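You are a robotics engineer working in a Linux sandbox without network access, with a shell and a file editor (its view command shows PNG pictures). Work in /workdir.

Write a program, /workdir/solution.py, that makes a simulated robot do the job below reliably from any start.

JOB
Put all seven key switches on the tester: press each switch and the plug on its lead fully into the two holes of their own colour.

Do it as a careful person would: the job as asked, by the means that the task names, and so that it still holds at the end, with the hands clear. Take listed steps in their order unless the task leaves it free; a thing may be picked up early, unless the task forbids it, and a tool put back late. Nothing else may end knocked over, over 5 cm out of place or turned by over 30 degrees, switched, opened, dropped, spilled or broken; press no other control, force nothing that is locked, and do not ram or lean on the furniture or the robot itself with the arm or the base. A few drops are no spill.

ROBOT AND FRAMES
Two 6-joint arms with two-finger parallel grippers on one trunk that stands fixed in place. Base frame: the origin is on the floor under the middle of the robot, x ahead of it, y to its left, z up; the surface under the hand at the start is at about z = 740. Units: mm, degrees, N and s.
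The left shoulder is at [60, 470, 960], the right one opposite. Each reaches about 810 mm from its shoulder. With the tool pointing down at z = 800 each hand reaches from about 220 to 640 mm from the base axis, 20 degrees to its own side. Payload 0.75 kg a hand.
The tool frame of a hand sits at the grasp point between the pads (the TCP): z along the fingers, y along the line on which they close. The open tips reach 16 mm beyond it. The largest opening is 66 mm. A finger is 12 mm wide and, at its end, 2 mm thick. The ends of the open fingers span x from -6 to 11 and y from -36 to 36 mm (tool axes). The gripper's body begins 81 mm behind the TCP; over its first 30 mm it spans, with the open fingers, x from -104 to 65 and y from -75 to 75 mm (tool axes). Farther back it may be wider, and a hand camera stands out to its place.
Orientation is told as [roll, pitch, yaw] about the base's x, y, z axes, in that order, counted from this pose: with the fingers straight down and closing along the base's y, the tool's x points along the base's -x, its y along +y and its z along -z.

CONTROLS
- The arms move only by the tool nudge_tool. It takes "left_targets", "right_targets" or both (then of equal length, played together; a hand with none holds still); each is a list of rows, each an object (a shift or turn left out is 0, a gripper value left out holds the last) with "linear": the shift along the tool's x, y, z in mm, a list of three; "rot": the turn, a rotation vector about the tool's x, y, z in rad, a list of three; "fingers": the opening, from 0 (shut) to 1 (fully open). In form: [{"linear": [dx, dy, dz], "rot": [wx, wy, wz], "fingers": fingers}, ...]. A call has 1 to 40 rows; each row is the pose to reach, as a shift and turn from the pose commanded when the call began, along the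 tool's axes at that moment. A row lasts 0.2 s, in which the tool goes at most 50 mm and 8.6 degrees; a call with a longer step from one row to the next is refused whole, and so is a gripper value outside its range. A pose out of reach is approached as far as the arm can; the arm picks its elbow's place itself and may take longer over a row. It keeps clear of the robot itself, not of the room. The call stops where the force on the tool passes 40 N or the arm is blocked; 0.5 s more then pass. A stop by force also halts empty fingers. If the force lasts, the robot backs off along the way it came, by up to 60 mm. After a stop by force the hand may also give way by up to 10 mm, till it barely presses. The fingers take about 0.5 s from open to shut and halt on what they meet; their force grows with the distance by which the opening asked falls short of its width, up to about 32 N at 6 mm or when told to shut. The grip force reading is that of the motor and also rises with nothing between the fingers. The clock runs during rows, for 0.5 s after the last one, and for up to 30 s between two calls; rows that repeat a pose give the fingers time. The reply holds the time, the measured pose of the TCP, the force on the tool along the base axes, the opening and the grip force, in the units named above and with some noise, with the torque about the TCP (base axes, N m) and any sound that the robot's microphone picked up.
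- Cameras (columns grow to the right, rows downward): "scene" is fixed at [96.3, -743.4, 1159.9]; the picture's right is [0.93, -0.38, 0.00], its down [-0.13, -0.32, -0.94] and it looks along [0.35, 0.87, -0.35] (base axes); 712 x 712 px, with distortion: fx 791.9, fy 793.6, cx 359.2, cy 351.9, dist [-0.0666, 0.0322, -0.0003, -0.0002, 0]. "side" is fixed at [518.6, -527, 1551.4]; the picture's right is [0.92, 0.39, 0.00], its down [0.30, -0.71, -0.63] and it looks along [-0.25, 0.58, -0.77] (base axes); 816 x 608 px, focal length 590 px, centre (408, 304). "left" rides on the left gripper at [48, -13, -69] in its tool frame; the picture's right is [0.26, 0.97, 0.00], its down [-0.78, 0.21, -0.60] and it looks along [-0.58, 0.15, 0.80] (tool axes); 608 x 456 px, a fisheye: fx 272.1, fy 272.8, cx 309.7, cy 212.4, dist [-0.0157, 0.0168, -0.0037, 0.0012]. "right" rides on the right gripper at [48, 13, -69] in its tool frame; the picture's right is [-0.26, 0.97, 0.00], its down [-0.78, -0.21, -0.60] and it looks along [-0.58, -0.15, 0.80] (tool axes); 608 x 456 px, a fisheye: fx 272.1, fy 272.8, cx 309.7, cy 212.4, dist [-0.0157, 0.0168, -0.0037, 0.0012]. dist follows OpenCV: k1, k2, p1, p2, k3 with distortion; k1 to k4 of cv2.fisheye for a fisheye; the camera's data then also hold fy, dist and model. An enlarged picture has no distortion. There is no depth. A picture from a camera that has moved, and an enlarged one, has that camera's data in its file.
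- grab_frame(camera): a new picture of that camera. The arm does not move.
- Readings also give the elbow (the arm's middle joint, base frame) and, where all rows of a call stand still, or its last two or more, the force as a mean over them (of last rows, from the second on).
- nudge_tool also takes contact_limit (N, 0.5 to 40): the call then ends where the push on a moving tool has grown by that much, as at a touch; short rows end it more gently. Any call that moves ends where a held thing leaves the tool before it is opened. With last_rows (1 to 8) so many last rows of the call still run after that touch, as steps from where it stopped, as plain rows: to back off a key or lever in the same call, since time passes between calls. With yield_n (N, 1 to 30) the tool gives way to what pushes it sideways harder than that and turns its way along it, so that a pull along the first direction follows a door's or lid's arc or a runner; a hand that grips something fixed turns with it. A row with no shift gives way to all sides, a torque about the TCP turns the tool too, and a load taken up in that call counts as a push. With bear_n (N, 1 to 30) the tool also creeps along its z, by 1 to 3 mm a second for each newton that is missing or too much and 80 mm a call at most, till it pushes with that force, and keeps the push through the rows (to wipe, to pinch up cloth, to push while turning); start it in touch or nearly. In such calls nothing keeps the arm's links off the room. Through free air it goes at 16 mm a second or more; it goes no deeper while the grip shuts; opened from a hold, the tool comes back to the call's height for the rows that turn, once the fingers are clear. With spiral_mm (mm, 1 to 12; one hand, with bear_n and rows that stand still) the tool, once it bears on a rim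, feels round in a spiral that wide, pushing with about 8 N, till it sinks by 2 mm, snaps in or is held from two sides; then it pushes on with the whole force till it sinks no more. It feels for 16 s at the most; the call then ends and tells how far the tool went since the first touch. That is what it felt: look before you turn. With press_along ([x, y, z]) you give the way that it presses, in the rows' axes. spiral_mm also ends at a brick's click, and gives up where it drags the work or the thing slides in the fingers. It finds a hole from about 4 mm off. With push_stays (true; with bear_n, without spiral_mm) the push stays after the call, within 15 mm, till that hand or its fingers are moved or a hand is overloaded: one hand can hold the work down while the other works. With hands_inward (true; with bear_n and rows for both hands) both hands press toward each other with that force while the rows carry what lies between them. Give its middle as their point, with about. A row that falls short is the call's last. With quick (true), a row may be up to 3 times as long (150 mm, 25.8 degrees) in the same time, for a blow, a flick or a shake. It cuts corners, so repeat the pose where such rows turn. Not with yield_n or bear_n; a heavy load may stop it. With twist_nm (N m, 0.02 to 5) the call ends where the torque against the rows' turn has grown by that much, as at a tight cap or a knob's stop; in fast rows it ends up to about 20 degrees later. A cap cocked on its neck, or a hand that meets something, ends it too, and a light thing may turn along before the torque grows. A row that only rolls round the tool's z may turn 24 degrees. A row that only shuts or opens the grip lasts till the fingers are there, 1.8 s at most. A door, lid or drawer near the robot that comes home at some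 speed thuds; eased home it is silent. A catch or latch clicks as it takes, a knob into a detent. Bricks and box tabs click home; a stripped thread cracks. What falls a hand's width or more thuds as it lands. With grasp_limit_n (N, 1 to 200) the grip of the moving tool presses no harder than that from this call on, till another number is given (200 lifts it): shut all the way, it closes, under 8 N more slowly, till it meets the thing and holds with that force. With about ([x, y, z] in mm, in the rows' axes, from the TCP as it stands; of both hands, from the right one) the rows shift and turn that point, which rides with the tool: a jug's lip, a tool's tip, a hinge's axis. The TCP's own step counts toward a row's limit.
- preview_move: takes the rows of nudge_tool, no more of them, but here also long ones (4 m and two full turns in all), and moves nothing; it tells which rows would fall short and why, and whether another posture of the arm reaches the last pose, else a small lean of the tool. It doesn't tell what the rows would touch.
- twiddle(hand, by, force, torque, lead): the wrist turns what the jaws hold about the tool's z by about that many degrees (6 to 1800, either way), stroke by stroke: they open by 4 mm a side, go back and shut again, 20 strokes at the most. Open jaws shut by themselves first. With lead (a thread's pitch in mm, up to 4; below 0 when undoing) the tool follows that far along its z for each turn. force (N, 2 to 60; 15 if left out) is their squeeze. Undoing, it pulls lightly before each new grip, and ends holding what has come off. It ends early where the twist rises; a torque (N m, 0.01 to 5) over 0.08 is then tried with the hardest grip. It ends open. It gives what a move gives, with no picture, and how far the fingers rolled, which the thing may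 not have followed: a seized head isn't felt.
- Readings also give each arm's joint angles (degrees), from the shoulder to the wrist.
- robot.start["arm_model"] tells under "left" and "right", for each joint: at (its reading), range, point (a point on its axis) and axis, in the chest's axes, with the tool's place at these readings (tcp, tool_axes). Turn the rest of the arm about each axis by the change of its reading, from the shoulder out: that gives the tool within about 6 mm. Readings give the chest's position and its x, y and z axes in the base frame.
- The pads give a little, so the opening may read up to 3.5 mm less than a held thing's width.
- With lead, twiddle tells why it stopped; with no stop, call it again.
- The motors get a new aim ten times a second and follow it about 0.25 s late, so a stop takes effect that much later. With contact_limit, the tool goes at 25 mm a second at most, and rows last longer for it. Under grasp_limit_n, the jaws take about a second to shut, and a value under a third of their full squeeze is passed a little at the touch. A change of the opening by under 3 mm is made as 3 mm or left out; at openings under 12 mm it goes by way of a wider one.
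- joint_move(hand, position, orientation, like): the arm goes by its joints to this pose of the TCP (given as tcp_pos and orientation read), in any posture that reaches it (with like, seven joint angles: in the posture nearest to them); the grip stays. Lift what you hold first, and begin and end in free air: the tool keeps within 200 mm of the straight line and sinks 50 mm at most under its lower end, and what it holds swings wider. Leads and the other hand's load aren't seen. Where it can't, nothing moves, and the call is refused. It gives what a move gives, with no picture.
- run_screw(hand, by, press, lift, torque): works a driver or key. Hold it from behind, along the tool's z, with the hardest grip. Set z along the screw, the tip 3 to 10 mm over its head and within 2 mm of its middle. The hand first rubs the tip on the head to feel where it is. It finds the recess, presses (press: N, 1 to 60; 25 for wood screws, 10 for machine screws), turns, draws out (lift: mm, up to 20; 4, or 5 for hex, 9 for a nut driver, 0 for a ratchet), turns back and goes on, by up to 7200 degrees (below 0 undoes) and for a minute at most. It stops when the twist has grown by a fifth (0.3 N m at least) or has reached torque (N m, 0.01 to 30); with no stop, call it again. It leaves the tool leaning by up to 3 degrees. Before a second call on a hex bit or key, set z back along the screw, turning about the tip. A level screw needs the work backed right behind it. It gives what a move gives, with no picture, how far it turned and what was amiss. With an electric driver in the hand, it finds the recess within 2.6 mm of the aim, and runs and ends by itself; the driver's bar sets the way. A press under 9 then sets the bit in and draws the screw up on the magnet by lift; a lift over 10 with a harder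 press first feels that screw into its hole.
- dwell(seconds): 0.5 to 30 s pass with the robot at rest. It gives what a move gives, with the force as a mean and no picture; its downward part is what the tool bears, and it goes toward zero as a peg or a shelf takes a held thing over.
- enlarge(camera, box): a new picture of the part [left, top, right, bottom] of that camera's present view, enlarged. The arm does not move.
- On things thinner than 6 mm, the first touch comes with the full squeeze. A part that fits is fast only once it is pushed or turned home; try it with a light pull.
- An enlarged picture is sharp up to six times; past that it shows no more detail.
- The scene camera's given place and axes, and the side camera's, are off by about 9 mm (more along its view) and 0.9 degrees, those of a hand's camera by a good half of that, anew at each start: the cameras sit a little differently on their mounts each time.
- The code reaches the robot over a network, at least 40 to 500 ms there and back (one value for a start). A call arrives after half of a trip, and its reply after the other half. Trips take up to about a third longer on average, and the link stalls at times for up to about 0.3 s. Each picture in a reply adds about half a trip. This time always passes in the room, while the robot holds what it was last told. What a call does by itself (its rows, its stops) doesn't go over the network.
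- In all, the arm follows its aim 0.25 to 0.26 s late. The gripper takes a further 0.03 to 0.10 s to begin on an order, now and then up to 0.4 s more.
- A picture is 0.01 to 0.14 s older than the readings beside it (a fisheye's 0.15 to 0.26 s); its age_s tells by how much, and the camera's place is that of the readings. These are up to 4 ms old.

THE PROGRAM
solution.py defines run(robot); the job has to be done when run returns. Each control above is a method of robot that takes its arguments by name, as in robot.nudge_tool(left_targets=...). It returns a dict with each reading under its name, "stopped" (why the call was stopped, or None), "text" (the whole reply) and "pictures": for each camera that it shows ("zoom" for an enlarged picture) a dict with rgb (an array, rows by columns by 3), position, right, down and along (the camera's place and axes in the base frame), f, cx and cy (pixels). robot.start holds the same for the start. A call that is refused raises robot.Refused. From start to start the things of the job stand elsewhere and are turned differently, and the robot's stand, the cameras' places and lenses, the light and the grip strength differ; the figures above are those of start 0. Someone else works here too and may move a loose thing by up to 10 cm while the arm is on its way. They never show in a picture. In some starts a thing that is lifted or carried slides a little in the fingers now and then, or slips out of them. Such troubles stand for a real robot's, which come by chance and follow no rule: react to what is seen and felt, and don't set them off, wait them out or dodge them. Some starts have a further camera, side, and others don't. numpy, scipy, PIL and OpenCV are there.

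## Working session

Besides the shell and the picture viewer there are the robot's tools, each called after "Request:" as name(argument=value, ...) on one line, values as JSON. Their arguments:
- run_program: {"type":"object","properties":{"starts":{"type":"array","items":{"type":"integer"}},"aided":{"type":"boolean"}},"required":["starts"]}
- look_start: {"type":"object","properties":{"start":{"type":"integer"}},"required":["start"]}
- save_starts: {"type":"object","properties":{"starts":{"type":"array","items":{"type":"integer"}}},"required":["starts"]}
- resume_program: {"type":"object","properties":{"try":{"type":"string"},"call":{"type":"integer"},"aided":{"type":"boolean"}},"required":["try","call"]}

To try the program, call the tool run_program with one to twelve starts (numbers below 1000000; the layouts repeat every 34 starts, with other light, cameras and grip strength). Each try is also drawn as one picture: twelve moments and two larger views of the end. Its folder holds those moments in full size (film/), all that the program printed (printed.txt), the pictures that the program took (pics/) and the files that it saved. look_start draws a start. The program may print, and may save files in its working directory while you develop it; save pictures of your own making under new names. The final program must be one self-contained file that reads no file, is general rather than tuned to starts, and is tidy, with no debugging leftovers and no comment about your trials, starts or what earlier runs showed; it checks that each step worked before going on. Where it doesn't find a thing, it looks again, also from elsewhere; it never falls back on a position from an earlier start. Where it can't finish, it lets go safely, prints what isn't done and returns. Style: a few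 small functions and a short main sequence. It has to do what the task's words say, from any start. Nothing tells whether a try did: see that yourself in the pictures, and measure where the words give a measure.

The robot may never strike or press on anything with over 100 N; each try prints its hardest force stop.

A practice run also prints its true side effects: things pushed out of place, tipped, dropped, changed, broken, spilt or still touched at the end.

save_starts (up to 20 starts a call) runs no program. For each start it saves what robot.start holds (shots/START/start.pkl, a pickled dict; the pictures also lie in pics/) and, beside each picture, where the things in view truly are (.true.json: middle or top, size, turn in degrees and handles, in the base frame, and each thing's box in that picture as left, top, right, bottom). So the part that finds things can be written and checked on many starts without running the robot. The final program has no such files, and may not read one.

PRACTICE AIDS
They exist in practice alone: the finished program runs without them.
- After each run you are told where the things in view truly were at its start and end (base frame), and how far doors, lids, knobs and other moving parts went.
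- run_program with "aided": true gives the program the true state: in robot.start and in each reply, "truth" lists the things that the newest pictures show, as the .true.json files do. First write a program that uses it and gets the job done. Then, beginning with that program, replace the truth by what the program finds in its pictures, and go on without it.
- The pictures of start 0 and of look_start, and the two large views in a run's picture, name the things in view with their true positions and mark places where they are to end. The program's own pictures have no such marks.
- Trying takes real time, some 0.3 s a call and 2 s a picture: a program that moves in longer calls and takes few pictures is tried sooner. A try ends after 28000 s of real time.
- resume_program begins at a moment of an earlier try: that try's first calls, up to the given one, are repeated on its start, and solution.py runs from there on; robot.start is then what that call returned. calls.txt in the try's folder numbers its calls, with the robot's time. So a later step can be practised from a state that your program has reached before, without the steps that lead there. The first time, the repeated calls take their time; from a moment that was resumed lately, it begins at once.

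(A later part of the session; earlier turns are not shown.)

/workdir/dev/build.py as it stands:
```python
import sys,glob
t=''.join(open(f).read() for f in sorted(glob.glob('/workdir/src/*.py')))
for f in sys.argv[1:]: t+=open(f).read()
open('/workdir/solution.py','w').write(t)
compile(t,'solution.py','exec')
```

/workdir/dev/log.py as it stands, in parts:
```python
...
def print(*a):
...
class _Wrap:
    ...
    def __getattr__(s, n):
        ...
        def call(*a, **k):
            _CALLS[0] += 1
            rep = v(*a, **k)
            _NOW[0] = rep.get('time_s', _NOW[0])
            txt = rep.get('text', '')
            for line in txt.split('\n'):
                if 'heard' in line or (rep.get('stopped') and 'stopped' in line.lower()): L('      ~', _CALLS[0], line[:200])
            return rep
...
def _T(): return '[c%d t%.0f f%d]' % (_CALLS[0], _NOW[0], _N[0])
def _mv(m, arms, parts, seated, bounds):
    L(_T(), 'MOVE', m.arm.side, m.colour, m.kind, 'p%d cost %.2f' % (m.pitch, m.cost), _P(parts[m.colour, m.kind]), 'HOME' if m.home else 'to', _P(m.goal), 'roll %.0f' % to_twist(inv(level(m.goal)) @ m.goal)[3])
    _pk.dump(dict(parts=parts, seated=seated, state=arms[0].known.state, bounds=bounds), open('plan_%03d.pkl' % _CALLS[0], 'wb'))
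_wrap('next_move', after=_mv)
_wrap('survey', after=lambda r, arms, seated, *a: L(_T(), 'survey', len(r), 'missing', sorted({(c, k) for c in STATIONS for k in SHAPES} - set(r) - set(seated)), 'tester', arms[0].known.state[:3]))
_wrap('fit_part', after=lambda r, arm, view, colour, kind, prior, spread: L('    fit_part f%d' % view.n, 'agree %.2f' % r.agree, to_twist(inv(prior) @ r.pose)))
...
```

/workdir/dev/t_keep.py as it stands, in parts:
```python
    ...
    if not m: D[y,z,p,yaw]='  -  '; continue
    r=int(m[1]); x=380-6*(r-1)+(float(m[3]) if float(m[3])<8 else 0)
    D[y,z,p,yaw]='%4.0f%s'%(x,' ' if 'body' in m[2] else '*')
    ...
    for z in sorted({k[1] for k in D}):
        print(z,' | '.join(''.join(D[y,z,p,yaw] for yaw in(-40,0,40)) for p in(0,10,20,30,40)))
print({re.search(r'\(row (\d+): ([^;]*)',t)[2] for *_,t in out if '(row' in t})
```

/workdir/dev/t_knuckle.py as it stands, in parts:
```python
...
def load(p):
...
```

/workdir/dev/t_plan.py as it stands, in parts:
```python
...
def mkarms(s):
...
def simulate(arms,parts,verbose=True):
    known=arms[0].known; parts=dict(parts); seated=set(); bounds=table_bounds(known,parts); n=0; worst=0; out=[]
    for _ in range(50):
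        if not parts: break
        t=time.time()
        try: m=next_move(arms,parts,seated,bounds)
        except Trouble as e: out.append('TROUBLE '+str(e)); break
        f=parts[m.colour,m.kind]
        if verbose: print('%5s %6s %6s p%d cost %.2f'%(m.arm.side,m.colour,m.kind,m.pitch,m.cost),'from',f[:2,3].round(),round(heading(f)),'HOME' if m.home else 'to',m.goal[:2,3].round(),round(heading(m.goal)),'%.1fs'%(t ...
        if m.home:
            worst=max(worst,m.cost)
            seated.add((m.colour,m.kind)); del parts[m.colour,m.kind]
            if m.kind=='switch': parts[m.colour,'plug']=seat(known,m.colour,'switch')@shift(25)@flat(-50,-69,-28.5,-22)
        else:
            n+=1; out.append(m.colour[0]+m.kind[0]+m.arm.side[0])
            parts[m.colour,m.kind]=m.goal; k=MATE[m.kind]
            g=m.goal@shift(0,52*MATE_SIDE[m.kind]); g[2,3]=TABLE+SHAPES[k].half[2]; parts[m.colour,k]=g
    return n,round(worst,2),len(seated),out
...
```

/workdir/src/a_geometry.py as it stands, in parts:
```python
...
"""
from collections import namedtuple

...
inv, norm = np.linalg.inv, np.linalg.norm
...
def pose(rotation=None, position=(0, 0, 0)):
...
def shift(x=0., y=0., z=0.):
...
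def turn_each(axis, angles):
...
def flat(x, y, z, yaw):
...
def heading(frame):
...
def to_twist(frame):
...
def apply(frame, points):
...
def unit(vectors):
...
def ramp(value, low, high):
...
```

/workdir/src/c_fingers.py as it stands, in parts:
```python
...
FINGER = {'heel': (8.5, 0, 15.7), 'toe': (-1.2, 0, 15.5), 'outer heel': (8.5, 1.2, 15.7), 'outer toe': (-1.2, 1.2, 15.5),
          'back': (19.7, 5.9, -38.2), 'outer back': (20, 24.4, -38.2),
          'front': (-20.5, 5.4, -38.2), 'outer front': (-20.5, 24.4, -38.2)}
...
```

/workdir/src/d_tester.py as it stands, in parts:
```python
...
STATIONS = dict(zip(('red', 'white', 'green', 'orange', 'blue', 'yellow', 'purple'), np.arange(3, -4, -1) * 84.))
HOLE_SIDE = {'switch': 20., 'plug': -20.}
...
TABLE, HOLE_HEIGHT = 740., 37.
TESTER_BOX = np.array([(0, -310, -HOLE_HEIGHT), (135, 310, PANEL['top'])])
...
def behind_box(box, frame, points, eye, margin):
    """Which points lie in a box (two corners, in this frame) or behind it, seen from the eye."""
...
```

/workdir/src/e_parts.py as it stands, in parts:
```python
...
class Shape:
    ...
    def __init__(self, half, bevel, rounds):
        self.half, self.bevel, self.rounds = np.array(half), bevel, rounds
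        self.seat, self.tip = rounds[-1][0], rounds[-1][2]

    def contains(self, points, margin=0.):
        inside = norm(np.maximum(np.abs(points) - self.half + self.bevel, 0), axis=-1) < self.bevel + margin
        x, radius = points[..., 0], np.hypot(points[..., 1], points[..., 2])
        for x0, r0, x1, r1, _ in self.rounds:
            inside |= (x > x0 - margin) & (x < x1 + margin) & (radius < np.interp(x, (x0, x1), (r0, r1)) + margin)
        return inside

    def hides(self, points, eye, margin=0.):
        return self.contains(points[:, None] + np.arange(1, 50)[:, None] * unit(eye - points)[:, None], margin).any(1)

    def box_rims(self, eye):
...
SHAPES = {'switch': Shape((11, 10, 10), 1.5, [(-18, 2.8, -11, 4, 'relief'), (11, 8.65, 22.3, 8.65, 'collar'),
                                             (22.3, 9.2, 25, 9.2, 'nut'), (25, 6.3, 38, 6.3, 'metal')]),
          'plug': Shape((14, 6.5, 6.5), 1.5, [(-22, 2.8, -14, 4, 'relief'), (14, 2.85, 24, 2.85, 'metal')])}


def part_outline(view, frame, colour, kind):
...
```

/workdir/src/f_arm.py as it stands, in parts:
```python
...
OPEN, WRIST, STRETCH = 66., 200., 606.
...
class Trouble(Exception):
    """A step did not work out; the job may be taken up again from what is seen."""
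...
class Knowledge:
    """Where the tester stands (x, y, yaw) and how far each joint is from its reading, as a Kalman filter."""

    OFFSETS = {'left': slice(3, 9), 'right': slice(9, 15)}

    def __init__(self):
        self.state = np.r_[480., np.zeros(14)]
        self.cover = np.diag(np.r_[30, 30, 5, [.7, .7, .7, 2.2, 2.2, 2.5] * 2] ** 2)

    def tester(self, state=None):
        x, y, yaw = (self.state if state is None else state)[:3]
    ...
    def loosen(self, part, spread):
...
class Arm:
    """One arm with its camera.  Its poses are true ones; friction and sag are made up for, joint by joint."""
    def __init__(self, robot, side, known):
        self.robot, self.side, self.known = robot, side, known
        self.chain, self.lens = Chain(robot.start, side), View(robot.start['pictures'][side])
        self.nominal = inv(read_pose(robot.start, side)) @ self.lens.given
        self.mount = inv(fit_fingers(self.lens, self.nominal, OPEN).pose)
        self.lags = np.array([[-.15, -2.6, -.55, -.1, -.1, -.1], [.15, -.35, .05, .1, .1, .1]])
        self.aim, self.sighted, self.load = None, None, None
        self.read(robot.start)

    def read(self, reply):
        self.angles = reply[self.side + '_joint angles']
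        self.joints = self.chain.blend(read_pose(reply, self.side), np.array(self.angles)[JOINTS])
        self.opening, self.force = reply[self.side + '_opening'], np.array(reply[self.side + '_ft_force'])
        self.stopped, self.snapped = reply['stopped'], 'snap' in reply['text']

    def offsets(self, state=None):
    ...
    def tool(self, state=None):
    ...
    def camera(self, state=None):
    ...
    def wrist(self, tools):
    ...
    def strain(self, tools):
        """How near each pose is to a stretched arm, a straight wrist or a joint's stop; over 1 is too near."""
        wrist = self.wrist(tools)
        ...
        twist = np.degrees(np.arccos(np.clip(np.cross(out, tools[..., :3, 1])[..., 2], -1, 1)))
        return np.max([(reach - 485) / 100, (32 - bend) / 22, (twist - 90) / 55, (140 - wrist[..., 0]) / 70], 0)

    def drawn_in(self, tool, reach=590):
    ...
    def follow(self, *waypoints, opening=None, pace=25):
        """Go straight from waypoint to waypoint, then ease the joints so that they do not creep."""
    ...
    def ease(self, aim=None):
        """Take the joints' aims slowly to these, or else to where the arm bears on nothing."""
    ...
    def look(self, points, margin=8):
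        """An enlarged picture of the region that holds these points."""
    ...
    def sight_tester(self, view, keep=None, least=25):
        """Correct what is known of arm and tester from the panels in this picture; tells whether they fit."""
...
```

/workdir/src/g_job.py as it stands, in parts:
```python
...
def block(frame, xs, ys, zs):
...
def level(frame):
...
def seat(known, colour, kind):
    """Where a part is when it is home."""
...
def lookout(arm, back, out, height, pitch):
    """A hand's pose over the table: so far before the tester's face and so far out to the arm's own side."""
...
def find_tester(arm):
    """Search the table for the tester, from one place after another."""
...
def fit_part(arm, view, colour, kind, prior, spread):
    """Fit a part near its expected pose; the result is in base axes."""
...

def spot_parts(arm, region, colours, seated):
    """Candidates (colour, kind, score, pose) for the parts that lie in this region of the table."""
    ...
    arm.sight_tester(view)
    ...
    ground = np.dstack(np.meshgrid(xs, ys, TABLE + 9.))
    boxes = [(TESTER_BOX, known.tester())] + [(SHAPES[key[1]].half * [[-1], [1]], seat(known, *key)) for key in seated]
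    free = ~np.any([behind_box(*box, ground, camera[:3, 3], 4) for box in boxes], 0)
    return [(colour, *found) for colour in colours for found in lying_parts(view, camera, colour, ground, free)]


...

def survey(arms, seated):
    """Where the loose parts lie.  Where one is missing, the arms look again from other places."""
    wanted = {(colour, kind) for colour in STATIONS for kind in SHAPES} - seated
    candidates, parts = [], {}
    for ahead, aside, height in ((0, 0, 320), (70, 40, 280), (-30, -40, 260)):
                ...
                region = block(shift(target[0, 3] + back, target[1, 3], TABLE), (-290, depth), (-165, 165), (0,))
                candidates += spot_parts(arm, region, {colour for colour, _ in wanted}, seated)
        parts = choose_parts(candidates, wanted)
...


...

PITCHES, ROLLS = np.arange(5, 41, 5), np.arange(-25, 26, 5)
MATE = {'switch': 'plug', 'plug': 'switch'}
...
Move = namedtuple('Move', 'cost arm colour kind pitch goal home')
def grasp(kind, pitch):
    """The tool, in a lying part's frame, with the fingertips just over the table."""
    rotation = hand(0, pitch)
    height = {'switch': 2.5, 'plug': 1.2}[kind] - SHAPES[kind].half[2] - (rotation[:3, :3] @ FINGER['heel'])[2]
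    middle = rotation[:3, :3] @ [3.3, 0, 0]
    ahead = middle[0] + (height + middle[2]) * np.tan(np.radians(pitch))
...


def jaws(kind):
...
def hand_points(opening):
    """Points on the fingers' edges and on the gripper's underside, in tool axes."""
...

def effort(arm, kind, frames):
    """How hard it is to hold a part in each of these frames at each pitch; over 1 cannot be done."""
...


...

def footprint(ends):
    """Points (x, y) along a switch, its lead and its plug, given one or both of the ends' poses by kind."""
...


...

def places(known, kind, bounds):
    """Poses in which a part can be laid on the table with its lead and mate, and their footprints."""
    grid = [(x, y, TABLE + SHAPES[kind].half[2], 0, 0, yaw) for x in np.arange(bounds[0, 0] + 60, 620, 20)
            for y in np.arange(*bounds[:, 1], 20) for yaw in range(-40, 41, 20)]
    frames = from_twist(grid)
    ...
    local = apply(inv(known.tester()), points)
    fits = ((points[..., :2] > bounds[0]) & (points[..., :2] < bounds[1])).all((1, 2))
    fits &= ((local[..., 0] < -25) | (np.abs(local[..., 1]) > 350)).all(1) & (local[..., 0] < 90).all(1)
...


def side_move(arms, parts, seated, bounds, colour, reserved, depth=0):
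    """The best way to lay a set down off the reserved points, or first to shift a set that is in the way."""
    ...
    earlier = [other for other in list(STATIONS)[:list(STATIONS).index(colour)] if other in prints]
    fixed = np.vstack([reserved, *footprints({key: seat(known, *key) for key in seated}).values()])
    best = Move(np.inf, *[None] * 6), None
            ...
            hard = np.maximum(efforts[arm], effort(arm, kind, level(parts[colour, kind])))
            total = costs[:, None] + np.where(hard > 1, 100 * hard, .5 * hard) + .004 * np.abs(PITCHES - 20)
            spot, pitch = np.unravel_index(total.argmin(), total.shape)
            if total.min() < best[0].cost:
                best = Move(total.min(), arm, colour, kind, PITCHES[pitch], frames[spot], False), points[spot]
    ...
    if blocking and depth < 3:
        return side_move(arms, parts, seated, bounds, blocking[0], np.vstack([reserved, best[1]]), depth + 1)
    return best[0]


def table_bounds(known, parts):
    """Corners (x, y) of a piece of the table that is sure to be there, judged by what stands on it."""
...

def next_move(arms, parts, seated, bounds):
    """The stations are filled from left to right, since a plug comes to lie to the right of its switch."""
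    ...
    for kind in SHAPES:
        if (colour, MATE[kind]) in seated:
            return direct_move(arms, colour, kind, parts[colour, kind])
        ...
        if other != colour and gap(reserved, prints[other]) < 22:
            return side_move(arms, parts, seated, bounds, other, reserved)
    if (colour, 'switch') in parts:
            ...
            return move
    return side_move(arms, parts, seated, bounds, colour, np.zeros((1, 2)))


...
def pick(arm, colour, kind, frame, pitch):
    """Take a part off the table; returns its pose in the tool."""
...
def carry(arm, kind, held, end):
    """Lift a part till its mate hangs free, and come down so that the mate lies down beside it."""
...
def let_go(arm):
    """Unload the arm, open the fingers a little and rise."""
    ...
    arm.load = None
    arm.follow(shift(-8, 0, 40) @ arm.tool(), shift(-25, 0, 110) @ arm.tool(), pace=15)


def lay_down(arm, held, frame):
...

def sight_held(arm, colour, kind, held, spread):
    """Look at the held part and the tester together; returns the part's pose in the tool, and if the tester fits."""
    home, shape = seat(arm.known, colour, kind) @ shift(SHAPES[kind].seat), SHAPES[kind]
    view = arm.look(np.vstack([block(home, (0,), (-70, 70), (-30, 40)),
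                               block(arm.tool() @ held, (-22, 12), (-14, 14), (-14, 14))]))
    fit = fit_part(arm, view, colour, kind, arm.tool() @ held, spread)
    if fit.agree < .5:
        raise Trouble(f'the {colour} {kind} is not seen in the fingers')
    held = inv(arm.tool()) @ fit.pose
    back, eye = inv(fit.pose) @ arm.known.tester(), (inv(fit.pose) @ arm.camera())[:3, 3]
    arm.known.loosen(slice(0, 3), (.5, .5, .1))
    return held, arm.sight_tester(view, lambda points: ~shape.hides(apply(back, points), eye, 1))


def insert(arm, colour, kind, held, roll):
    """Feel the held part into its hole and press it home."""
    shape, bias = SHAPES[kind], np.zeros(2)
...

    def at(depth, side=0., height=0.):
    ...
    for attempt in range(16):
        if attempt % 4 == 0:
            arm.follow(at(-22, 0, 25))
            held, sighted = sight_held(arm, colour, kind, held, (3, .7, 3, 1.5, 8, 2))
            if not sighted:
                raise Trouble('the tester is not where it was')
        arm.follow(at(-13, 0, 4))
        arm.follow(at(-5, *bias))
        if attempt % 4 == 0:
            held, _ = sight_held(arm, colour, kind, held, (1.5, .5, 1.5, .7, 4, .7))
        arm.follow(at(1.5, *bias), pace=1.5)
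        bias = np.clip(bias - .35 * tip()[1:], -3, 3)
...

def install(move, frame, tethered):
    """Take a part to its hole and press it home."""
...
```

```bash
cd /workdir && sed -i 's/x=380-6\*(r-1)+(float(m\[3\]) if float(m\[3\])<8 else 0)/x=305-3*(r-1)+(float(m[3]) if float(m[3])<4 else 0)/; s/(-40,0,40)/(-60,-30,0,30,60)/; s/in(0,10,20,30,40)/in(-20,-10,0,10,20,30)/' dev/t_keep.py; python3 dev/t_keep.py runs/025_start4
```

```text
y -200    pitch 0,10,20,30,40 x yaw -40,0,40
748  233  203  206  203  233  |  239  212  224  218  239  |  245  224  239  236  245  |  254  236  251  248  254  |  266  251  263  263  266  |  269  269  275  266  305*
760  233  203   -   203  236  |  239  212  191  212  242  |  245  224  233  230  245  |  251  236  251  248  251  |  260  248  263  257  260  |  269  263  275  266  305*
775  215  203   -   203  215  |  221  212  191  212  221  |  230  224  200  224  230  |  230  227  245  236  230  |  233  245  263  257  236  |  263  254  275  266  305*
790  212  200  188  200  218  |  218  209  188  209  218  |  224  218  200  218  224  |  230  227  209  227  230  |  233  233  218  233  233  |  236  251  275  266  305*
810  212  197  188  197  209  |  209  206   -   206  215  |  218  206  191  206  215  |  218  212  194  212  218  |  227  218  206  218  224  |  233  233  218  233  233 
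{"the arm can't take that pose from this posture", "the arm would meet the robot's body"}
```

```bash
cd /workdir && cat > dev/sub.py <<'EOF'
def sub(p,a,b,n=1):
    p='/workdir/src/'+p
    t=open(p).read(); assert t.count(a)==n,(p,a,t.count(a)); open(p,'w').write(t.replace(a,b))
def cut(p,a,b,new):
    p='/workdir/src/'+p
    t=open(p).read(); i=t.index(a); j=t.index(b,i) if b else len(t); open(p,'w').write(t[:i]+new+t[j:])
EOF
python3 - <<'EOF'
exec(open('/workdir/dev/sub.py').read())
F='f_arm.py'
sub('a_geometry.py','from collections import namedtuple','from collections import defaultdict, namedtuple')
sub(F,'''    """Where the tester stands (x, y, yaw) and how far each joint is from its reading, as a Kalman filter."""
''','''    """Where the tester stands (x, y, yaw) and how far each joint is from its reading, as a Kalman filter;
    also the parts that are seated, and the corners of the piece of table that is sure to be there."""
''')
sub(F,'''[.7, .7, .7, 2.2, 2.2, 2.5] * 2] ** 2)
''','''[.7, .7, .7, 2.2, 2.2, 2.5] * 2] ** 2)
        self.seated, self.table = set(), None
''')
sub(F,'''        self.aim, self.sighted, self.load = None, None, None
''','''        self.aim, self.sighted, self.load = None, None, None
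        self.shunned = defaultdict(float)
''')
sub(F,'''        self.stopped, self.snapped = reply['stopped'], 'snap' in reply['text']
''','''        self.stopped = reply['stopped'] or ('out of reach' if 'out of reach' in reply['text'] else None)
        self.snapped = 'snap' in reply['text']
''')
sub(F,'''        """How near each pose is to a stretched arm, a straight wrist or a joint's stop; over 1 is too near."""''',
'''        """How near each low pose is to a stretched arm, a straight wrist, a joint's stop or the robot's
        platform; over 1 is too near."""''')
sub(F,'''        return np.max([(reach - 485) / 100, (32 - bend) / 22, (twist - 90) / 55, (140 - wrist[..., 0]) / 70], 0)
''','''        room = tools[..., 0, 3] - np.maximum(241 + 85 * tools[..., 0, 2], 206 + 36 * np.abs(tools[..., 0, 1]))
        return np.max([(reach - 485) / 100, (32 - bend) / 22, (twist - 90) / 55, (140 - wrist[..., 0]) / 70,
                       (45 - room) / 30], 0)
''')
G='g_job.py'
sub(G,'def spot_parts(arm, region, colours, seated):','def spot_parts(arm, region, colours):')
sub(G,'''    boxes = [(TESTER_BOX, known.tester())] + [(SHAPES[key[1]].half * [[-1], [1]], seat(known, *key)) for key in seated]
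''','''    boxes = [(TESTER_BOX, known.tester())] + [(SHAPES[key[1]].box, seat(known, *key)) for key in known.seated]
''')
sub('e_parts.py','''        self.seat, self.tip = rounds[-1][0], rounds[-1][2]
''','''        self.seat, self.tip = rounds[-1][0], rounds[-1][2]
        self.box = np.array([(rounds[0][0], *-self.half[1:]), (self.seat, *self.half[1:])])
''')
sub('e_parts.py','''    def contains(self, points, margin=0.):
        inside = norm(np.maximum(np.abs(points) - self.half + self.bevel, 0), axis=-1) < self.bevel + margin
        x, radius = points[..., 0], np.hypot(points[..., 1], points[..., 2])
        for x0, r0, x1, r1, _ in self.rounds:
            inside |= (x > x0 - margin) & (x < x1 + margin) & (radius < np.interp(x, (x0, x1), (r0, r1)) + margin)
        return inside

    def hides(self, points, eye, margin=0.):
        return self.contains(points[:, None] + np.arange(1, 50)[:, None] * unit(eye - points)[:, None], margin).any(1)
''','''    def contains(self, points):
        inside = norm(np.maximum(np.abs(points) - self.half + self.bevel, 0), axis=-1) < self.bevel
        x, radius = points[..., 0], np.hypot(points[..., 1], points[..., 2])
        for x0, r0, x1, r1, _ in self.rounds:
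            inside |= (x > x0) & (x < x1) & (radius < np.interp(x, (x0, x1), (r0, r1)))
        return inside

    def hides(self, points, eye):
        return self.contains(points[:, None] + np.arange(1, 50)[:, None] * unit(eye - points)[:, None]).any(1)
''')
sub(G,'def survey(arms, seated):','def survey(arms):')
sub(G,'''    wanted = {(colour, kind) for colour in STATIONS for kind in SHAPES} - seated
''','''    wanted = PARTS - arms[0].known.seated
''')
sub(G,'''{colour for colour, _ in wanted}, seated)''','''{colour for colour, _ in wanted})''')
sub('e_parts.py','''(14, 2.85, 24, 2.85, 'metal')])}
''','''(14, 2.85, 24, 2.85, 'metal')])}
PARTS = {(colour, kind) for colour in STATIONS for kind in SHAPES}
''')
sub(G,'PITCHES, ROLLS = np.arange(5, 41, 5)','PITCHES, ROLLS = np.arange(-20, 41, 5)')
sub(G,'''    height = {'switch': 2.5, 'plug': 1.2}[kind] - SHAPES[kind].half[2] - (rotation[:3, :3] @ FINGER['heel'])[2]
''','''    lowest = apply(rotation, [FINGER['heel'], FINGER['toe']])[:, 2].min()
    height = {'switch': 2.5, 'plug': 1.2}[kind] - SHAPES[kind].half[2] - lowest
''')
cut(G,'def effort(','def footprint(','''def clearance(known, points):
    """How far points in the tester's frame are from the tester, and from the seated parts or the room under them."""
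    ys = np.arange(-400., 400)
    aside = np.min([np.abs(ys - STATIONS[colour] - HOLE_SIDE[kind]) - SHAPES[kind].half[1]
                    for colour, kind in known.seated] + [0 * ys + 99], 0)
    parts = np.max([np.interp(points[..., 1], ys, aside), -40 - points[..., 0], points[..., 2] - 10], 0)
    return np.minimum(np.maximum(TESTER_BOX[0] - points, points - TESTER_BOX[1]).max(-1), parts)


def effort(arm, kind, frames):
    """How hard it is to hold a part in each of these frames at each pitch; over 1 cannot be done."""
    tools = frames[..., None, :, :] @ np.array([grasp(kind, pitch) for pitch in PITCHES])
    room = clearance(arm.known, apply(inv(arm.known.tester()) @ tools, hand_points(jaws(kind)))).min(-1)
    return np.maximum(arm.strain(tools), (7 - room) / 6).clip(min=0)


def seating(arm, colour, kind):
    """For each pitch, the effort of holding a part in its seat, and the seat at the best roll."""
    frames = seat(arm.known, colour, kind) @ turn_each('x', ROLLS)
    efforts = effort(arm, kind, frames) + 2 * (PITCHES < 5)
    best = (efforts + .012 * np.abs(ROLLS)[:, None]).argmin(0)
    return efforts[best, np.arange(len(PITCHES))], frames[best]


def direct_move(arms, colour, kind, frame):
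    """The easiest way to take a part from where it lies to its seat."""
    moves = []
    for arm in arms:
        efforts, goals = seating(arm, colour, kind)
        costs = np.maximum(efforts, effort(arm, kind, level(frame))) + arm.shunned[colour, kind]
        moves += [Move(cost, arm, colour, kind, pitch, goal, True) for cost, pitch, goal in zip(costs, PITCHES, goals)]
    return min(moves, key=lambda move: move.cost + .008 * abs(move.pitch - 22))


''')
sub(G,'def places(known, kind, bounds):','def places(known, kind):')
sub(G,'''np.arange(bounds[0, 0] + 60, 620, 20)
            for y in np.arange(*bounds[:, 1], 20)''','''np.arange(known.table[0, 0] + 60, 620, 20)
            for y in np.arange(*known.table[:, 1], 20)''')
sub(G,'(points[..., :2] > bounds[0]) & (points[..., :2] < bounds[1])','(points[..., :2] > known.table[0]) & (points[..., :2] < known.table[1])')
sub(G,'def side_move(arms, parts, seated, bounds, colour, reserved, depth=0):','def side_move(arms, parts, colour, reserved, depth=0):')
sub(G,'for key in seated}).values()])','for key in known.seated}).values()])')
sub(G,'places(known, kind, bounds)','places(known, kind)')
sub(G,'''.5 * hard) + .004 * np.abs(PITCHES - 20)
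''','''.5 * hard) + .004 * np.abs(PITCHES - 20)
            total += 3 * arm.shunned[colour, kind]
''')
sub(G,'side_move(arms, parts, seated, bounds, blocking[0]','side_move(arms, parts, blocking[0]')
sub(G,'def next_move(arms, parts, seated, bounds):','def next_move(arms, parts):')
sub(G,'''        if (colour, MATE[kind]) in seated:''','''        if (colour, MATE[kind]) in arms[0].known.seated:''')
sub(G,'side_move(arms, parts, seated, bounds, other, reserved)','side_move(arms, parts, other, reserved)')
sub(G,'side_move(arms, parts, seated, bounds, colour, np.zeros((1, 2)))','side_move(arms, parts, colour, np.zeros((1, 2)))')
sub(G,"arm.follow(shift(-8, 0, 40) @ arm.tool(), shift(-25, 0, 110) @ arm.tool(), pace=15)","arm.follow(shift(-4, 0, 30) @ arm.tool(), shift(-10, 0, 110) @ arm.tool(), pace=15)")
cut(G,'def sight_held','def insert','''def sight_held(arm, colour, kind, held, spread):
    """Look at the held part and the tester together; returns the part's pose in the tool."""
    home, shape = seat(arm.known, colour, kind) @ shift(SHAPES[kind].seat), SHAPES[kind]
    view = arm.look(np.vstack([block(home, (0,), (-85, 85), (-30, 40)),
                               block(arm.tool() @ held, (-22, 12), (-14, 14), (-14, 14))]))
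    fit = fit_part(arm, view, colour, kind, arm.tool() @ held, spread)
    if fit.agree < .5:
        raise Trouble(f'the {colour} {kind} is not seen in the fingers')
    held, back = inv(arm.tool()) @ fit.pose, inv(arm.known.tester())
    eye = (back @ arm.camera())[:3, 3]
    arm.known.loosen(slice(0, 3), (.5, .5, .1))
    arm.sight_tester(view, lambda points: ~behind_box(shape.box, back @ fit.pose, points, eye, 1), least=8)
    return held


''')
sub(G,'''        if attempt % 4 == 0:
            arm.follow(at(-22, 0, 25))
            held, sighted = sight_held(arm, colour, kind, held, (3, .7, 3, 1.5, 8, 2))
            if not sighted:
                raise Trouble('the tester is not where it was')
        arm.follow(at(-13, 0, 4))
        arm.follow(at(-5, *bias))
        if attempt % 4 == 0:
            held, _ = sight_held(arm, colour, kind, held, (1.5, .5, 1.5, .7, 4, .7))
''','''        for depth, height, spread in ((-13, 3, (3, .7, 3, 1.5, 8, 2)), (-5, 0, (1.5, .5, 1.5, .7, 4, .7))):
            arm.follow(at(depth, bias[0], bias[1] + height))
            if attempt % 4 == 0:
                held = sight_held(arm, colour, kind, held, spread)
''')
cut(G,'def install',None,'''def perform(move, frame):
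    """Take a part from where it lies and press it home, or lay it down elsewhere."""
    arm, colour, kind = move.arm, move.colour, move.kind
    arm.shunned[colour, kind] += .2 * ramp(-np.abs(PITCHES - move.pitch), -25, 0)
    held = pick(arm, colour, kind, frame, move.pitch)
    end = move.goal @ shift(SHAPES[kind].seat - SHAPES[kind].tip - 13) if move.home else move.goal
    if (colour, MATE[kind]) in arm.known.seated:
        arm.follow(shift(-5, 0, 30) @ arm.tool(), shift(-12, 0, 6) @ end @ inv(held), pace=12)
    else:
        carry(arm, kind, held, end)
    if move.home:
        insert(arm, colour, kind, held, to_twist(inv(level(end)) @ end)[3])
        arm.known.seated.add((colour, kind))
        let_go(arm)
    else:
        lay_down(arm, held, end)
    del arm.shunned[colour, kind]


def withdraw(arm):
    rest = lookout(arm, 170, 400, 320, 12)
    if norm((rest - arm.tool())[:3, 3]) > 40:
        arm.follow(shift(z=max(0, 930 - arm.tool()[2, 3])) @ arm.tool(), rest, opening=OPEN, pace=35)


def clear_hand(arm):
    """Set down whatever the hand still holds, away from the tester, and withdraw."""
    if arm.load and arm.opening > 6:
        kind, held = arm.load
        tester = arm.known.tester()
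        away = shift(*tester[:3, 0] * min(0, -25 - (inv(tester) @ arm.tool() @ held)[0, 3] - SHAPES[kind].tip))
        arm.ease()
        arm.follow(away @ arm.tool(), pace=5)
        frame = arm.tool() @ held
        lay_down(arm, held, flat(*frame[:2, 3], TABLE + SHAPES[kind].half[2] + 1, heading(frame)))
    arm.load = None
    withdraw(arm)


# ---------------------------------------------------------------- the job

def step(arms, afresh):
    """Clear the hands, look at the table and make one move; tells whether there was one to make."""
    known = arms[0].known
    for arm in arms:
        clear_hand(arm)
    for arm in arms if afresh else ():
        find_tester(arm)
        withdraw(arm)
    parts = survey(arms)
    if parts:
        known.table = table_bounds(known, parts) if known.table is None else known.table
        move = next_move(arms, parts)
        perform(move, parts[move.colour, move.kind])
    return bool(parts)


def run(robot):
    known, afresh = Knowledge(), True
    arms = [Arm(robot, side, known) for side in ('left', 'right')]
    for _ in range(45):
        try:
            if not step(arms, afresh):
                break
            afresh = False
        except (Trouble, robot.Refused) as trouble:
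            print(trouble)
            afresh = True
    print('not done:', sorted(PARTS - known.seated))
''')
t=open('/workdir/dev/log.py').read()
t=t.replace("def _mv(m, arms, parts, seated, bounds):","def _mv(m, arms, parts):").replace("seated=seated, state=arms[0].known.state, bounds=bounds","seated=arms[0].known.seated, state=arms[0].known.state, table=arms[0].known.table")
t=t.replace("lambda r, arms, seated, *a:","lambda r, arms, *a:").replace("- set(r) - set(seated))","- set(r) - arms[0].known.seated)")
t=t.replace("if 'heard' in line or","if 'heard' in line or 'out of reach' in line or")
open('/workdir/dev/log.py','w').write(t)
t=open('/workdir/dev/t_plan.py').read()
t=t.replace("seated=set(); bounds=table_bounds(known,parts)","seated=known.seated=set(); known.table=table_bounds(known,parts)").replace("next_move(arms,parts,seated,bounds)","next_move(arms,parts)")
t=t.replace("flat(-50,-69,-28.5,-22)","flat(-37,-55,-30.5,-5)")
open('/workdir/dev/t_plan.py','w').write(t)
EOF
cat > dev/t_plan2.py <<'EOF'
exec(open('dev/t_plan.py').read().split("if __name__=='__main__':\n  for d")[0])
for d in sys.argv[1:]:
    s=int(d.split('start')[1].strip('/'))%34
    L=pickle.load(open(sorted(glob.glob(d+'/plan_*.pkl'))[0],'rb')); arms=mkarms(s); arms[0].known.state=L['state']
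    print(d,L['state'][:3],table_bounds(arms[0].known,L['parts']).ravel()); print(simulate(arms,L['parts'],len(sys.argv)<3))
EOF
python3 dev/t_plan2.py runs/023_start4; python3 dev/t_plan2.py runs/023_start[123] runs/022_start0
```

```text
runs/023_start4 [415.69 -16.58   5.52] [ 170.18 -565.31  564.3   531.59]
 left orange switch p0 cost 0.40 from [298. 202.] 33 to [410. 515.] 0 0.5s
right yellow switch p-5 cost 0.26 from [267. -25.] 19 to [ 470. -505.] 0 0.9s
right    red switch p-10 cost 0.55 from [ 253. -128.] 23 to [330. -45.] -20 0.4s
 left    red switch p35 cost 0.18 from [330. -45.] -20 HOME [365. 252.] 6 0.0s
 left    red   plug p40 cost 0.00 from [358. 196.] 1 HOME [379. 213.] 6 0.0s
right purple switch p20 cost 1.00 from [301.  77.] -5 to [ 290. -505.] -40 0.5s
 left  white switch p5 cost 0.14 from [420. 398.] -24 HOME [373. 168.] 6 0.0s
 left  white   plug p20 cost 0.00 from [366. 112.] 1 HOME [388. 129.] 6 0.0s
right  green switch p5 cost 0.97 from [ 262. -247.] 33 HOME [381.  85.] 6 0.0s
 left  green   plug p25 cost 0.13 from [374.  29.] 1 HOME [396.  46.] 6 0.0s
 left orange switch p10 cost 0.51 from [410. 515.] 0 HOME [389.   1.] 6 0.0s
right orange   plug p25 cost 0.00 from [382. -55.] 1 HOME [404. -38.] 6 0.0s
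right   blue switch p5 cost 0.33 from [ 371. -377.] 33 HOME [397. -83.] 6 0.0s
right   blue   plug p15 cost 0.00 from [ 390. -139.] 1 HOME [ 412. -121.] 6 0.0s
right yellow switch p5 cost 0.00 from [ 470. -505.] 0 HOME [ 405. -166.] 6 0.0s
right yellow   plug p10 cost 0.10 from [ 398. -222.] 1 HOME [ 420. -205.] 6 0.0s
right purple switch p5 cost 0.70 from [ 290. -505.] -40 HOME [ 413. -250.] 6 0.0s
right purple   plug p10 cost 0.32 from [ 406. -306.] 1 HOME [ 428. -289.] 6 0.0s
(4, np.float64(0.97), 14, ['osl', 'ysr', 'rsr', 'psr'])
runs/023_start1 [507.12 -47.13   5.31] [ 242.21 -490.07  645.8   462.56]
(5, np.float64(0.75), 14, ['osl', 'psl', 'rsr', 'ysr', 'psl'])
runs/023_start2 [493.63  -2.06   1.86] [ 186.08 -579.06  613.7   509.33]
(4, np.float64(0.87), 14, ['osl', 'rsr', 'psl', 'ysr'])
runs/023_start3 [552.47 139.96   0.13] [ 229.93 -360.33  663.2   574.94]
(6, np.float64(0.98), 14, ['wsl', 'osl', 'psl', 'gsr', 'ysl', 'psl'])
runs/022_start0 [524.14  78.92   3.93] [ 247.53 -407.68  655.41  546.52]
(5, np.float64(0.88), 14, ['osl', 'psl', 'ysl', 'ysl', 'psl'])
```

```bash
cd /workdir && python3 dev/build.py dev/hooks.py dev/log.py && rm -rf runs/00* runs/01*
```

```text
(no output)
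```

Request:
run_program(starts=[1,2,4,5,6,7])

```text
start 1: the program ran to its end; ended at 1198 s after 608 calls; force stops 0; side effects: none; picture: runs/026_start1/film.png
truly, at the start (base frame, mm): red switch lead middle [359.0, -135.0, 744.0]; red key switch middle [427.0, -115.0, 750.0], turned -96.0 degrees; red test plug middle [424.0, -167.0, 746.0], turned -96.0 degrees; white switch lead middle [307.0, 311.0, 744.0]; white key switch middle [368.0, 349.0, 750.0], turned -81.0 degrees; white test plug middle [378.0, 298.0, 746.0], turned -81.0 degrees; green switch lead middle [299.0, -223.0, 744.0]; green key switch middle [370.0, -217.0, 750.0], turned -107.0 degrees; green test plug middle [357.0, -267.0, 746.0], turned -107.0 degrees; orange switch lead middle [301.0, 171.0, 744.0]; orange key switch middle [359.0, 213.0, 750.0], turned -76.0 degrees; orange test plug middle [373.0, 163.0, 746.0], turned -76.0 degrees; blue switch lead middle [345.0, -359.0, 744.0]; blue key switch middle [406.0, -323.0, 750.0], turned -81.0 degrees; blue test plug middle [416.0, -374.0, 746.0], turned -81.0 degrees; yellow switch lead middle [285.0, -9.0, 744.0]
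truly, at the end (base frame, mm): red switch lead middle [408.0, 195.0, 766.0]; red key switch middle [471.0, 221.0, 777.0], turned -85.0 degrees; red test plug middle [476.0, 181.0, 777.0], turned -85.0 degrees; white switch lead middle [416.0, 109.0, 766.0]; white key switch middle [479.0, 137.0, 777.0], turned -85.0 degrees; white test plug middle [484.0, 97.0, 777.0], turned -84.0 degrees; green switch lead middle [424.0, 28.0, 765.0]; green key switch middle [486.0, 54.0, 777.0], turned -85.0 degrees; green test plug middle [492.0, 14.0, 777.0], turned -85.0 degrees; orange switch lead middle [432.0, -58.0, 765.0]; orange key switch middle [494.0, -30.0, 777.0], turned -85.0 degrees; orange test plug middle [499.0, -70.0, 777.0], turned -84.0 degrees; blue switch lead middle [439.0, -139.0, 768.0]; blue key switch middle [502.0, -114.0, 777.0], turned -85.0 degrees; blue test plug middle [507.0, -153.0, 777.0], turned -85.0 degrees; yellow switch lead middle [447.0, -224.0, 765.0]
not done: []

start 2: the program ran to its end; ended at 1044 s after 555 calls; force stops 0; side effects: none; picture: runs/026_start2/film.png
truly, at the start (base frame, mm): red switch lead middle [231.0, -144.0, 744.0]; red key switch middle [295.0, -114.0, 750.0], turned -86.0 degrees; red test plug middle [300.0, -165.0, 746.0], turned -86.0 degrees; white switch lead middle [371.0, 318.0, 744.0]; white key switch middle [406.0, 380.0, 750.0], turned -52.0 degrees; white test plug middle [440.0, 340.0, 746.0], turned -52.0 degrees; green switch lead middle [264.0, -214.0, 744.0]; green key switch middle [336.0, -222.0, 750.0], turned -118.0 degrees; green test plug middle [312.0, -269.0, 746.0], turned -118.0 degrees; orange switch lead middle [284.0, 211.0, 744.0]; orange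 key switch middle [355.0, 203.0, 750.0], turned -119.0 degrees; orange test plug middle [331.0, 157.0, 746.0], turned -119.0 degrees; blue switch lead middle [365.0, -396.0, 744.0]; blue key switch middle [434.0, -410.0, 750.0], turned -124.0 degrees; blue test plug middle [407.0, -455.0, 746.0], turned -124.0 degrees; yellow switch lead middle [341.0, -103.0, 744.0]
truly, at the end (base frame, mm): red switch lead middle [403.0, 246.0, 766.0]; red key switch middle [466.0, 270.0, 777.0], turned -88.0 degrees; red test plug middle [470.0, 230.0, 777.0], turned -87.0 degrees; white switch lead middle [406.0, 163.0, 765.0]; white key switch middle [470.0, 186.0, 777.0], turned -88.0 degrees; white test plug middle [473.0, 146.0, 777.0], turned -87.0 degrees; green switch lead middle [409.0, 80.0, 765.0]; green key switch middle [473.0, 102.0, 777.0], turned -87.0 degrees; green test plug middle [477.0, 62.0, 777.0], turned -87.0 degrees; orange switch lead middle [413.0, -6.0, 765.0]; orange key switch middle [477.0, 18.0, 777.0], turned -88.0 degrees; orange test plug middle [479.0, -22.0, 777.0], turned -87.0 degrees; blue switch lead middle [417.0, -89.0, 766.0]; blue key switch middle [481.0, -65.0, 777.0], turned -88.0 degrees; blue test plug middle [483.0, -106.0, 777.0], turned -87.0 degrees; yellow switch lead middle [421.0, -164.0, 767.0]
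not done: []

start 4: the program ran to its end; ended at 1305 s after 593 calls; force stops 0; side effects: none; picture: runs/026_start4/film.png
truly, at the start (base frame, mm): red switch lead middle [216.0, -169.0, 744.0]; red key switch middle [265.0, -117.0, 750.0], turned -65.0 degrees; red test plug middle [288.0, -163.0, 746.0], turned -65.0 degrees; white switch lead middle [347.0, 409.0, 744.0]; white key switch middle [418.0, 405.0, 750.0], turned -115.0 degrees; white test plug middle [398.0, 358.0, 746.0], turned -115.0 degrees; green switch lead middle [232.0, -289.0, 744.0]; green key switch middle [274.0, -232.0, 750.0], turned -59.0 degrees; green test plug middle [303.0, -275.0, 746.0], turned -59.0 degrees; orange switch lead middle [258.0, 160.0, 744.0]; orange key switch middle [303.0, 215.0, 750.0], turned -62.0 degrees; orange test plug middle [329.0, 170.0, 746.0], turned -62.0 degrees; blue switch lead middle [347.0, -424.0, 744.0]; blue key switch middle [384.0, -363.0, 750.0], turned -54.0 degrees; blue test plug middle [416.0, -404.0, 746.0], turned -54.0 degrees; yellow switch lead middle [223.0, -62.0, 744.0]
truly, at the end (base frame, mm): red switch lead middle [309.0, 233.0, 766.0]; red key switch middle [370.0, 261.0, 777.0], turned -84.0 degrees; red test plug middle [376.0, 221.0, 777.0], turned -83.0 degrees; white switch lead middle [318.0, 149.0, 765.0]; white key switch middle [380.0, 177.0, 777.0], turned -84.0 degrees; white test plug middle [386.0, 138.0, 777.0], turned -83.0 degrees; green switch lead middle [327.0, 68.0, 765.0]; green key switch middle [388.0, 94.0, 777.0], turned -83.0 degrees; green test plug middle [395.0, 54.0, 777.0], turned -83.0 degrees; orange switch lead middle [337.0, -19.0, 765.0]; orange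 key switch middle [399.0, 10.0, 777.0], turned -84.0 degrees; orange test plug middle [405.0, -29.0, 777.0], turned -83.0 degrees; blue switch lead middle [346.0, -101.0, 766.0]; blue key switch middle [408.0, -73.0, 777.0], turned -84.0 degrees; blue test plug middle [414.0, -113.0, 777.0], turned -83.0 degrees; yellow switch lead middle [356.0, -185.0, 765.0]
not done: []

start 5: the program ran to its end; ended at 1772 s after 814 calls; force stops 0; side effects: none; picture: runs/026_start5/film.png
truly, at the start (base frame, mm): red switch lead middle [236.0, -21.0, 744.0]; red key switch middle [301.0, 9.0, 750.0], turned -88.0 degrees; red test plug middle [305.0, -43.0, 746.0], turned -88.0 degrees; white switch lead middle [295.0, 341.0, 744.0]; white key switch middle [355.0, 371.0, 750.0], turned -79.0 degrees; white test plug middle [367.0, 321.0, 746.0], turned -79.0 degrees; green switch lead middle [277.0, -133.0, 744.0]; green key switch middle [334.0, -89.0, 750.0], turned -75.0 degrees; green test plug middle [349.0, -139.0, 746.0], turned -75.0 degrees; orange switch lead middle [217.0, 284.0, 744.0]; orange key switch middle [284.0, 309.0, 750.0], turned -92.0 degrees; orange test plug middle [284.0, 257.0, 746.0], turned -92.0 degrees; blue switch lead middle [301.0, -361.0, 744.0]; blue key switch middle [338.0, -300.0, 750.0], turned -53.0 degrees; blue test plug middle [370.0, -341.0, 746.0], turned -53.0 degrees; yellow switch lead middle [307.0, 37.0, 744.0]
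truly, at the end (base frame, mm): red switch lead middle [351.0, 320.0, 767.0]; red key switch middle [416.0, 340.0, 777.0], turned -91.0 degrees; red test plug middle [417.0, 300.0, 777.0], turned -91.0 degrees; white switch lead middle [351.0, 243.0, 764.0]; white key switch middle [415.0, 256.0, 777.0], turned -91.0 degrees; white test plug middle [416.0, 216.0, 777.0], turned -90.0 degrees; green switch lead middle [349.0, 152.0, 766.0]; green key switch middle [414.0, 172.0, 777.0], turned -91.0 degrees; green test plug middle [415.0, 132.0, 777.0], turned -90.0 degrees; orange switch lead middle [349.0, 68.0, 765.0]; orange key switch middle [413.0, 88.0, 777.0], turned -91.0 degrees; orange test plug middle [414.0, 48.0, 777.0], turned -91.0 degrees; blue switch lead middle [339.0, -15.0, 756.0]; blue key switch middle [394.0, 14.0, 750.0], turned -96.0 degrees; blue test plug middle [413.0, -36.0, 777.0], turned -91.0 degrees; yellow switch lead middle [350.0, -94.0, 762.0]
the yellow switch did not go in
not done: []

start 6: the program ran to its end; ended at 1205 s after 598 calls; force stops 0; side effects: none; picture: runs/026_start6/film.png
truly, at the start (base frame, mm): red switch lead middle [261.0, -79.0, 744.0]; red key switch middle [333.0, -76.0, 750.0], turned -110.0 degrees; red test plug middle [317.0, -126.0, 746.0], turned -110.0 degrees; white switch lead middle [259.0, 312.0, 744.0]; white key switch middle [316.0, 356.0, 750.0], turned -75.0 degrees; white test plug middle [332.0, 307.0, 746.0], turned -75.0 degrees; green switch lead middle [235.0, -184.0, 744.0]; green key switch middle [307.0, -185.0, 750.0], turned -113.0 degrees; green test plug middle [288.0, -234.0, 746.0], turned -113.0 degrees; orange switch lead middle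 [321.0, 247.0, 744.0]; orange key switch middle [392.0, 255.0, 750.0], turned -105.0 degrees; orange test plug middle [379.0, 205.0, 746.0], turned -105.0 degrees; blue switch lead middle [323.0, -350.0, 744.0]; blue key switch middle [368.0, -295.0, 750.0], turned -61.0 degrees; blue test plug middle [394.0, -340.0, 746.0], turned -61.0 degrees; yellow switch lead middle [257.0, 41.0, 744.0]
truly, at the end (base frame, mm): red switch lead middle [387.0, 268.0, 767.0]; red key switch middle [452.0, 287.0, 777.0], turned -92.0 degrees; red test plug middle [454.0, 246.0, 777.0], turned -91.0 degrees; white switch lead middle [386.0, 183.0, 765.0]; white key switch middle [451.0, 202.0, 777.0], turned -92.0 degrees; white test plug middle [451.0, 162.0, 777.0], turned -91.0 degrees; green switch lead middle [382.0, 104.0, 765.0]; green key switch middle [446.0, 119.0, 777.0], turned -89.0 degrees; green test plug middle [449.0, 79.0, 777.0], turned -92.0 degrees; orange switch lead middle [381.0, 14.0, 765.0]; orange key switch middle [446.0, 35.0, 777.0], turned -92.0 degrees; orange test plug middle [447.0, -6.0, 777.0], turned -91.0 degrees; blue switch lead middle [379.0, -67.0, 767.0]; blue key switch middle [444.0, -49.0, 777.0], turned -92.0 degrees; blue test plug middle [444.0, -90.0, 777.0], turned -91.0 degrees; yellow switch lead middle [376.0, -152.0, 766.0]
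not done: []

start 7: the program ran to its end; ended at 1153 s after 620 calls; force stops 0; side effects: none; picture: runs/026_start7/film.png
truly, at the start (base frame, mm): red switch lead middle [327.0, -180.0, 744.0]; red key switch middle [390.0, -147.0, 750.0], turned -84.0 degrees; red test plug middle [396.0, -198.0, 746.0], turned -84.0 degrees; white switch lead middle [282.0, 302.0, 744.0]; white key switch middle [353.0, 311.0, 750.0], turned -105.0 degrees; white test plug middle [341.0, 260.0, 746.0], turned -105.0 degrees; green switch lead middle [237.0, -327.0, 744.0]; green key switch middle [282.0, -271.0, 750.0], turned -61.0 degrees; green test plug middle [309.0, -316.0, 746.0], turned -61.0 degrees; orange switch lead middle [315.0, 144.0, 744.0]; orange key switch middle [382.0, 170.0, 750.0], turned -91.0 degrees; orange test plug middle [383.0, 118.0, 746.0], turned -91.0 degrees; blue switch lead middle [287.0, -406.0, 744.0]; blue key switch middle [344.0, -364.0, 750.0], turned -77.0 degrees; blue test plug middle [358.0, -415.0, 746.0], turned -76.0 degrees; yellow switch lead middle [242.0, -137.0, 744.0]
truly, at the end (base frame, mm): red switch lead middle [395.0, 124.0, 766.0]; red key switch middle [458.0, 149.0, 777.0], turned -87.0 degrees; red test plug middle [462.0, 109.0, 777.0], turned -86.0 degrees; white switch lead middle [399.0, 39.0, 766.0]; white key switch middle [463.0, 65.0, 777.0], turned -87.0 degrees; white test plug middle [467.0, 25.0, 777.0], turned -86.0 degrees; green switch lead middle [404.0, -42.0, 766.0]; green key switch middle [467.0, -19.0, 777.0], turned -87.0 degrees; green test plug middle [471.0, -59.0, 777.0], turned -87.0 degrees; orange switch lead middle [410.0, -127.0, 764.0];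 orange key switch middle [473.0, -103.0, 777.0], turned -87.0 degrees; orange test plug middle [477.0, -143.0, 777.0], turned -86.0 degrees; blue switch lead middle [414.0, -211.0, 767.0]; blue key switch middle [477.0, -187.0, 777.0], turned -87.0 degrees; blue test plug middle [481.0, -227.0, 777.0], turned -86.0 degrees; yellow switch lead middle [419.0, -295.0, 765.0]
not done: []
```

```bash
cd /workdir; grep -c "snapped False" runs/026*/log.txt; cat > dev/seg.sh <<'EOF'
#!/bin/bash
# seg.sh dir pattern [n]: the log of the n-th move matching the pattern
awk -v pat="$2" -v n="${3:-1}" '/MOVE/{on=($0 ~ pat) && (++k==n)} on{print}' $1/log.txt | sed 's/ \+/ /g; s/\[ /[/g; s/the commanded pose.*//' | cut -c1-140
EOF
chmod +x dev/seg.sh; dev/seg.sh runs/026_start5 "blue switch.*HOME" | tail -32; dev/seg.sh runs/026_start6 "green switch.*HOME" | tail -22
```

```text
runs/026_start1/log.txt:0
runs/026_start2/log.txt:0
runs/026_start4/log.txt:0
runs/026_start5/log.txt:1
runs/026_start6/log.txt:0
runs/026_start7/log.txt:0
[c456 t1010 f110] MOVE right blue switch p5 cost 0.35 (338 -305 750 | 32) HOME (411 6 777 | -1) roll 25
 fit_part f111 agree 0.82 [-2.79 -6.74 1.38 0.25 -0.52 2.9 ]
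 fit_part f112 agree 0.86 [-0.86 -0.5 0.37 -0.23 0.03 -0.02]
[c463 t1022 f112] picked; opening 19.0 off [1.1 0. 0.61 0. 0. 0. ] force [-1.9 -1.5 1.1]
[c466 t1038 f112] carried; opening 18.8
 c467 follow tip [-13.24 -0.73 1.75] bias [0. 0.] F [0.3 0.4 1.5] op 18.8
 fit_part f113 agree 0.85 [-0.38 -0.2 -0.53 -0.49 -1.24 -0.96]
 c469 follow tip [-5. -0.22 -0.56] bias [0. 0.] F [-1.8 -1. 0.4] op 18.8
 fit_part f114 agree 0.82 [0.22 -0.09 -0.2 -0. -0.29 -0.21]
 c471 follow tip [1.89 -0.47 -0.26] bias [0. 0.] F [-0.6 -2. 0.7] op 18.8
 c472 follow tip [4.03 0.49 -0.44] bias [0.16 0.09] F [-1.1 -0.6 0.5] op 18.8
 c473 follow tip [7.44 -0.3 0.31] bias [0.16 0.09] F [-2.5 -4.1 1.8] op 18.8
 c474 press tip [14.43 -3.86 1.16] bias [0.16 0.09] F [-11.6 -8.4 3.6] op 18.8
[c474 t1052 f114] inserted; snapped False
[c477 t1059 f114] let go
[c486 t1078 f118] survey 5 missing [] tester [438.04 69.63 -1.06]
 c250 follow tip [-13.53 -0.75 1.67] bias [0. 0.] F [-1.3 -1.7 1.3] op 18.8
 fit_part f67 agree 0.90 [1.1 -0.22 -0.3 -1.31 -0.65 -0.77]
 c252 follow tip [-5.63 -0.91 -2.47] bias [0. 0.] F [-0.1 0. 0.9] op 18.8
 fit_part f68 agree 0.93 [-0.14 0.05 0.08 -0.07 0.01 -0.02]
 c254 follow tip [0.49 -1.14 -2.94] bias [0. 0.] F [-5.1 -9. 1.3] op 18.8
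 c255 follow tip [-10.35 -5.18 -17.13] bias [0.4 1.03] F [4.2 11.3 -3.8] op 18.8
 c256 follow tip [-15.38 -3.76 -16.29] bias [0.4 1.03] F [4.9 9.5 -3.9] op 18.8
 c257 follow tip [-5.26 -1.69 -5.44] bias [0.4 1.03] F [0.3 -0.3 -0.3] op 18.8
 c258 follow tip [0.83 -0.86 -1.69] bias [0.4 1.03] F [3. 7.1 1.3] op 18.8
 c259 follow tip [-9.99 -4.94 -13.46] bias [0.7 1.62] F [3. 7.1 -3.1] op 18.8
 c260 follow tip [-14.88 -4.16 -10.03] bias [0.7 1.62] F [-1.6 -4.1 -2.1] op 18.8
 c261 follow tip [-5.6 0.06 1.02] bias [0.7 1.62] F [-1. -1.9 -1. ] op 18.8
 c262 follow tip [0.6 -0.51 1.66] bias [0.7 1.62] F [-3. -5.2 0.5] op 18.8
 c263 follow tip [2.19 -0.69 -0.2 ] bias [0.88 1.04] F [-2.7 -2.6 -0.3] op 18.8
 c264 follow tip [2.55 0.23 -1.04] bias [0.88 1.04] F [-2.8 -0.3 1.8] op 18.8
 c265 press tip [4.79 -0.04 -0.82] bias [0.88 1.04] F [-2. 12.1 -3.2] op 18.8
 c266 press tip [8.94 -0.28 -1.26] bias [0.88 1.04] F [-18.3 -10.6 2.5] op 18.8
 ~ 267 heard: snap
 c267 press tip [13.81 -0.4 -1.14] bias [0.88 1.04] F [-19.7 -7.9 1.5] op 18.8
[c267 t556 f68] inserted; snapped True
[c270 t563 f68] let go
[c279 t581 f72] survey 9 missing [] tester [462.79 12.17 -1.76]
```

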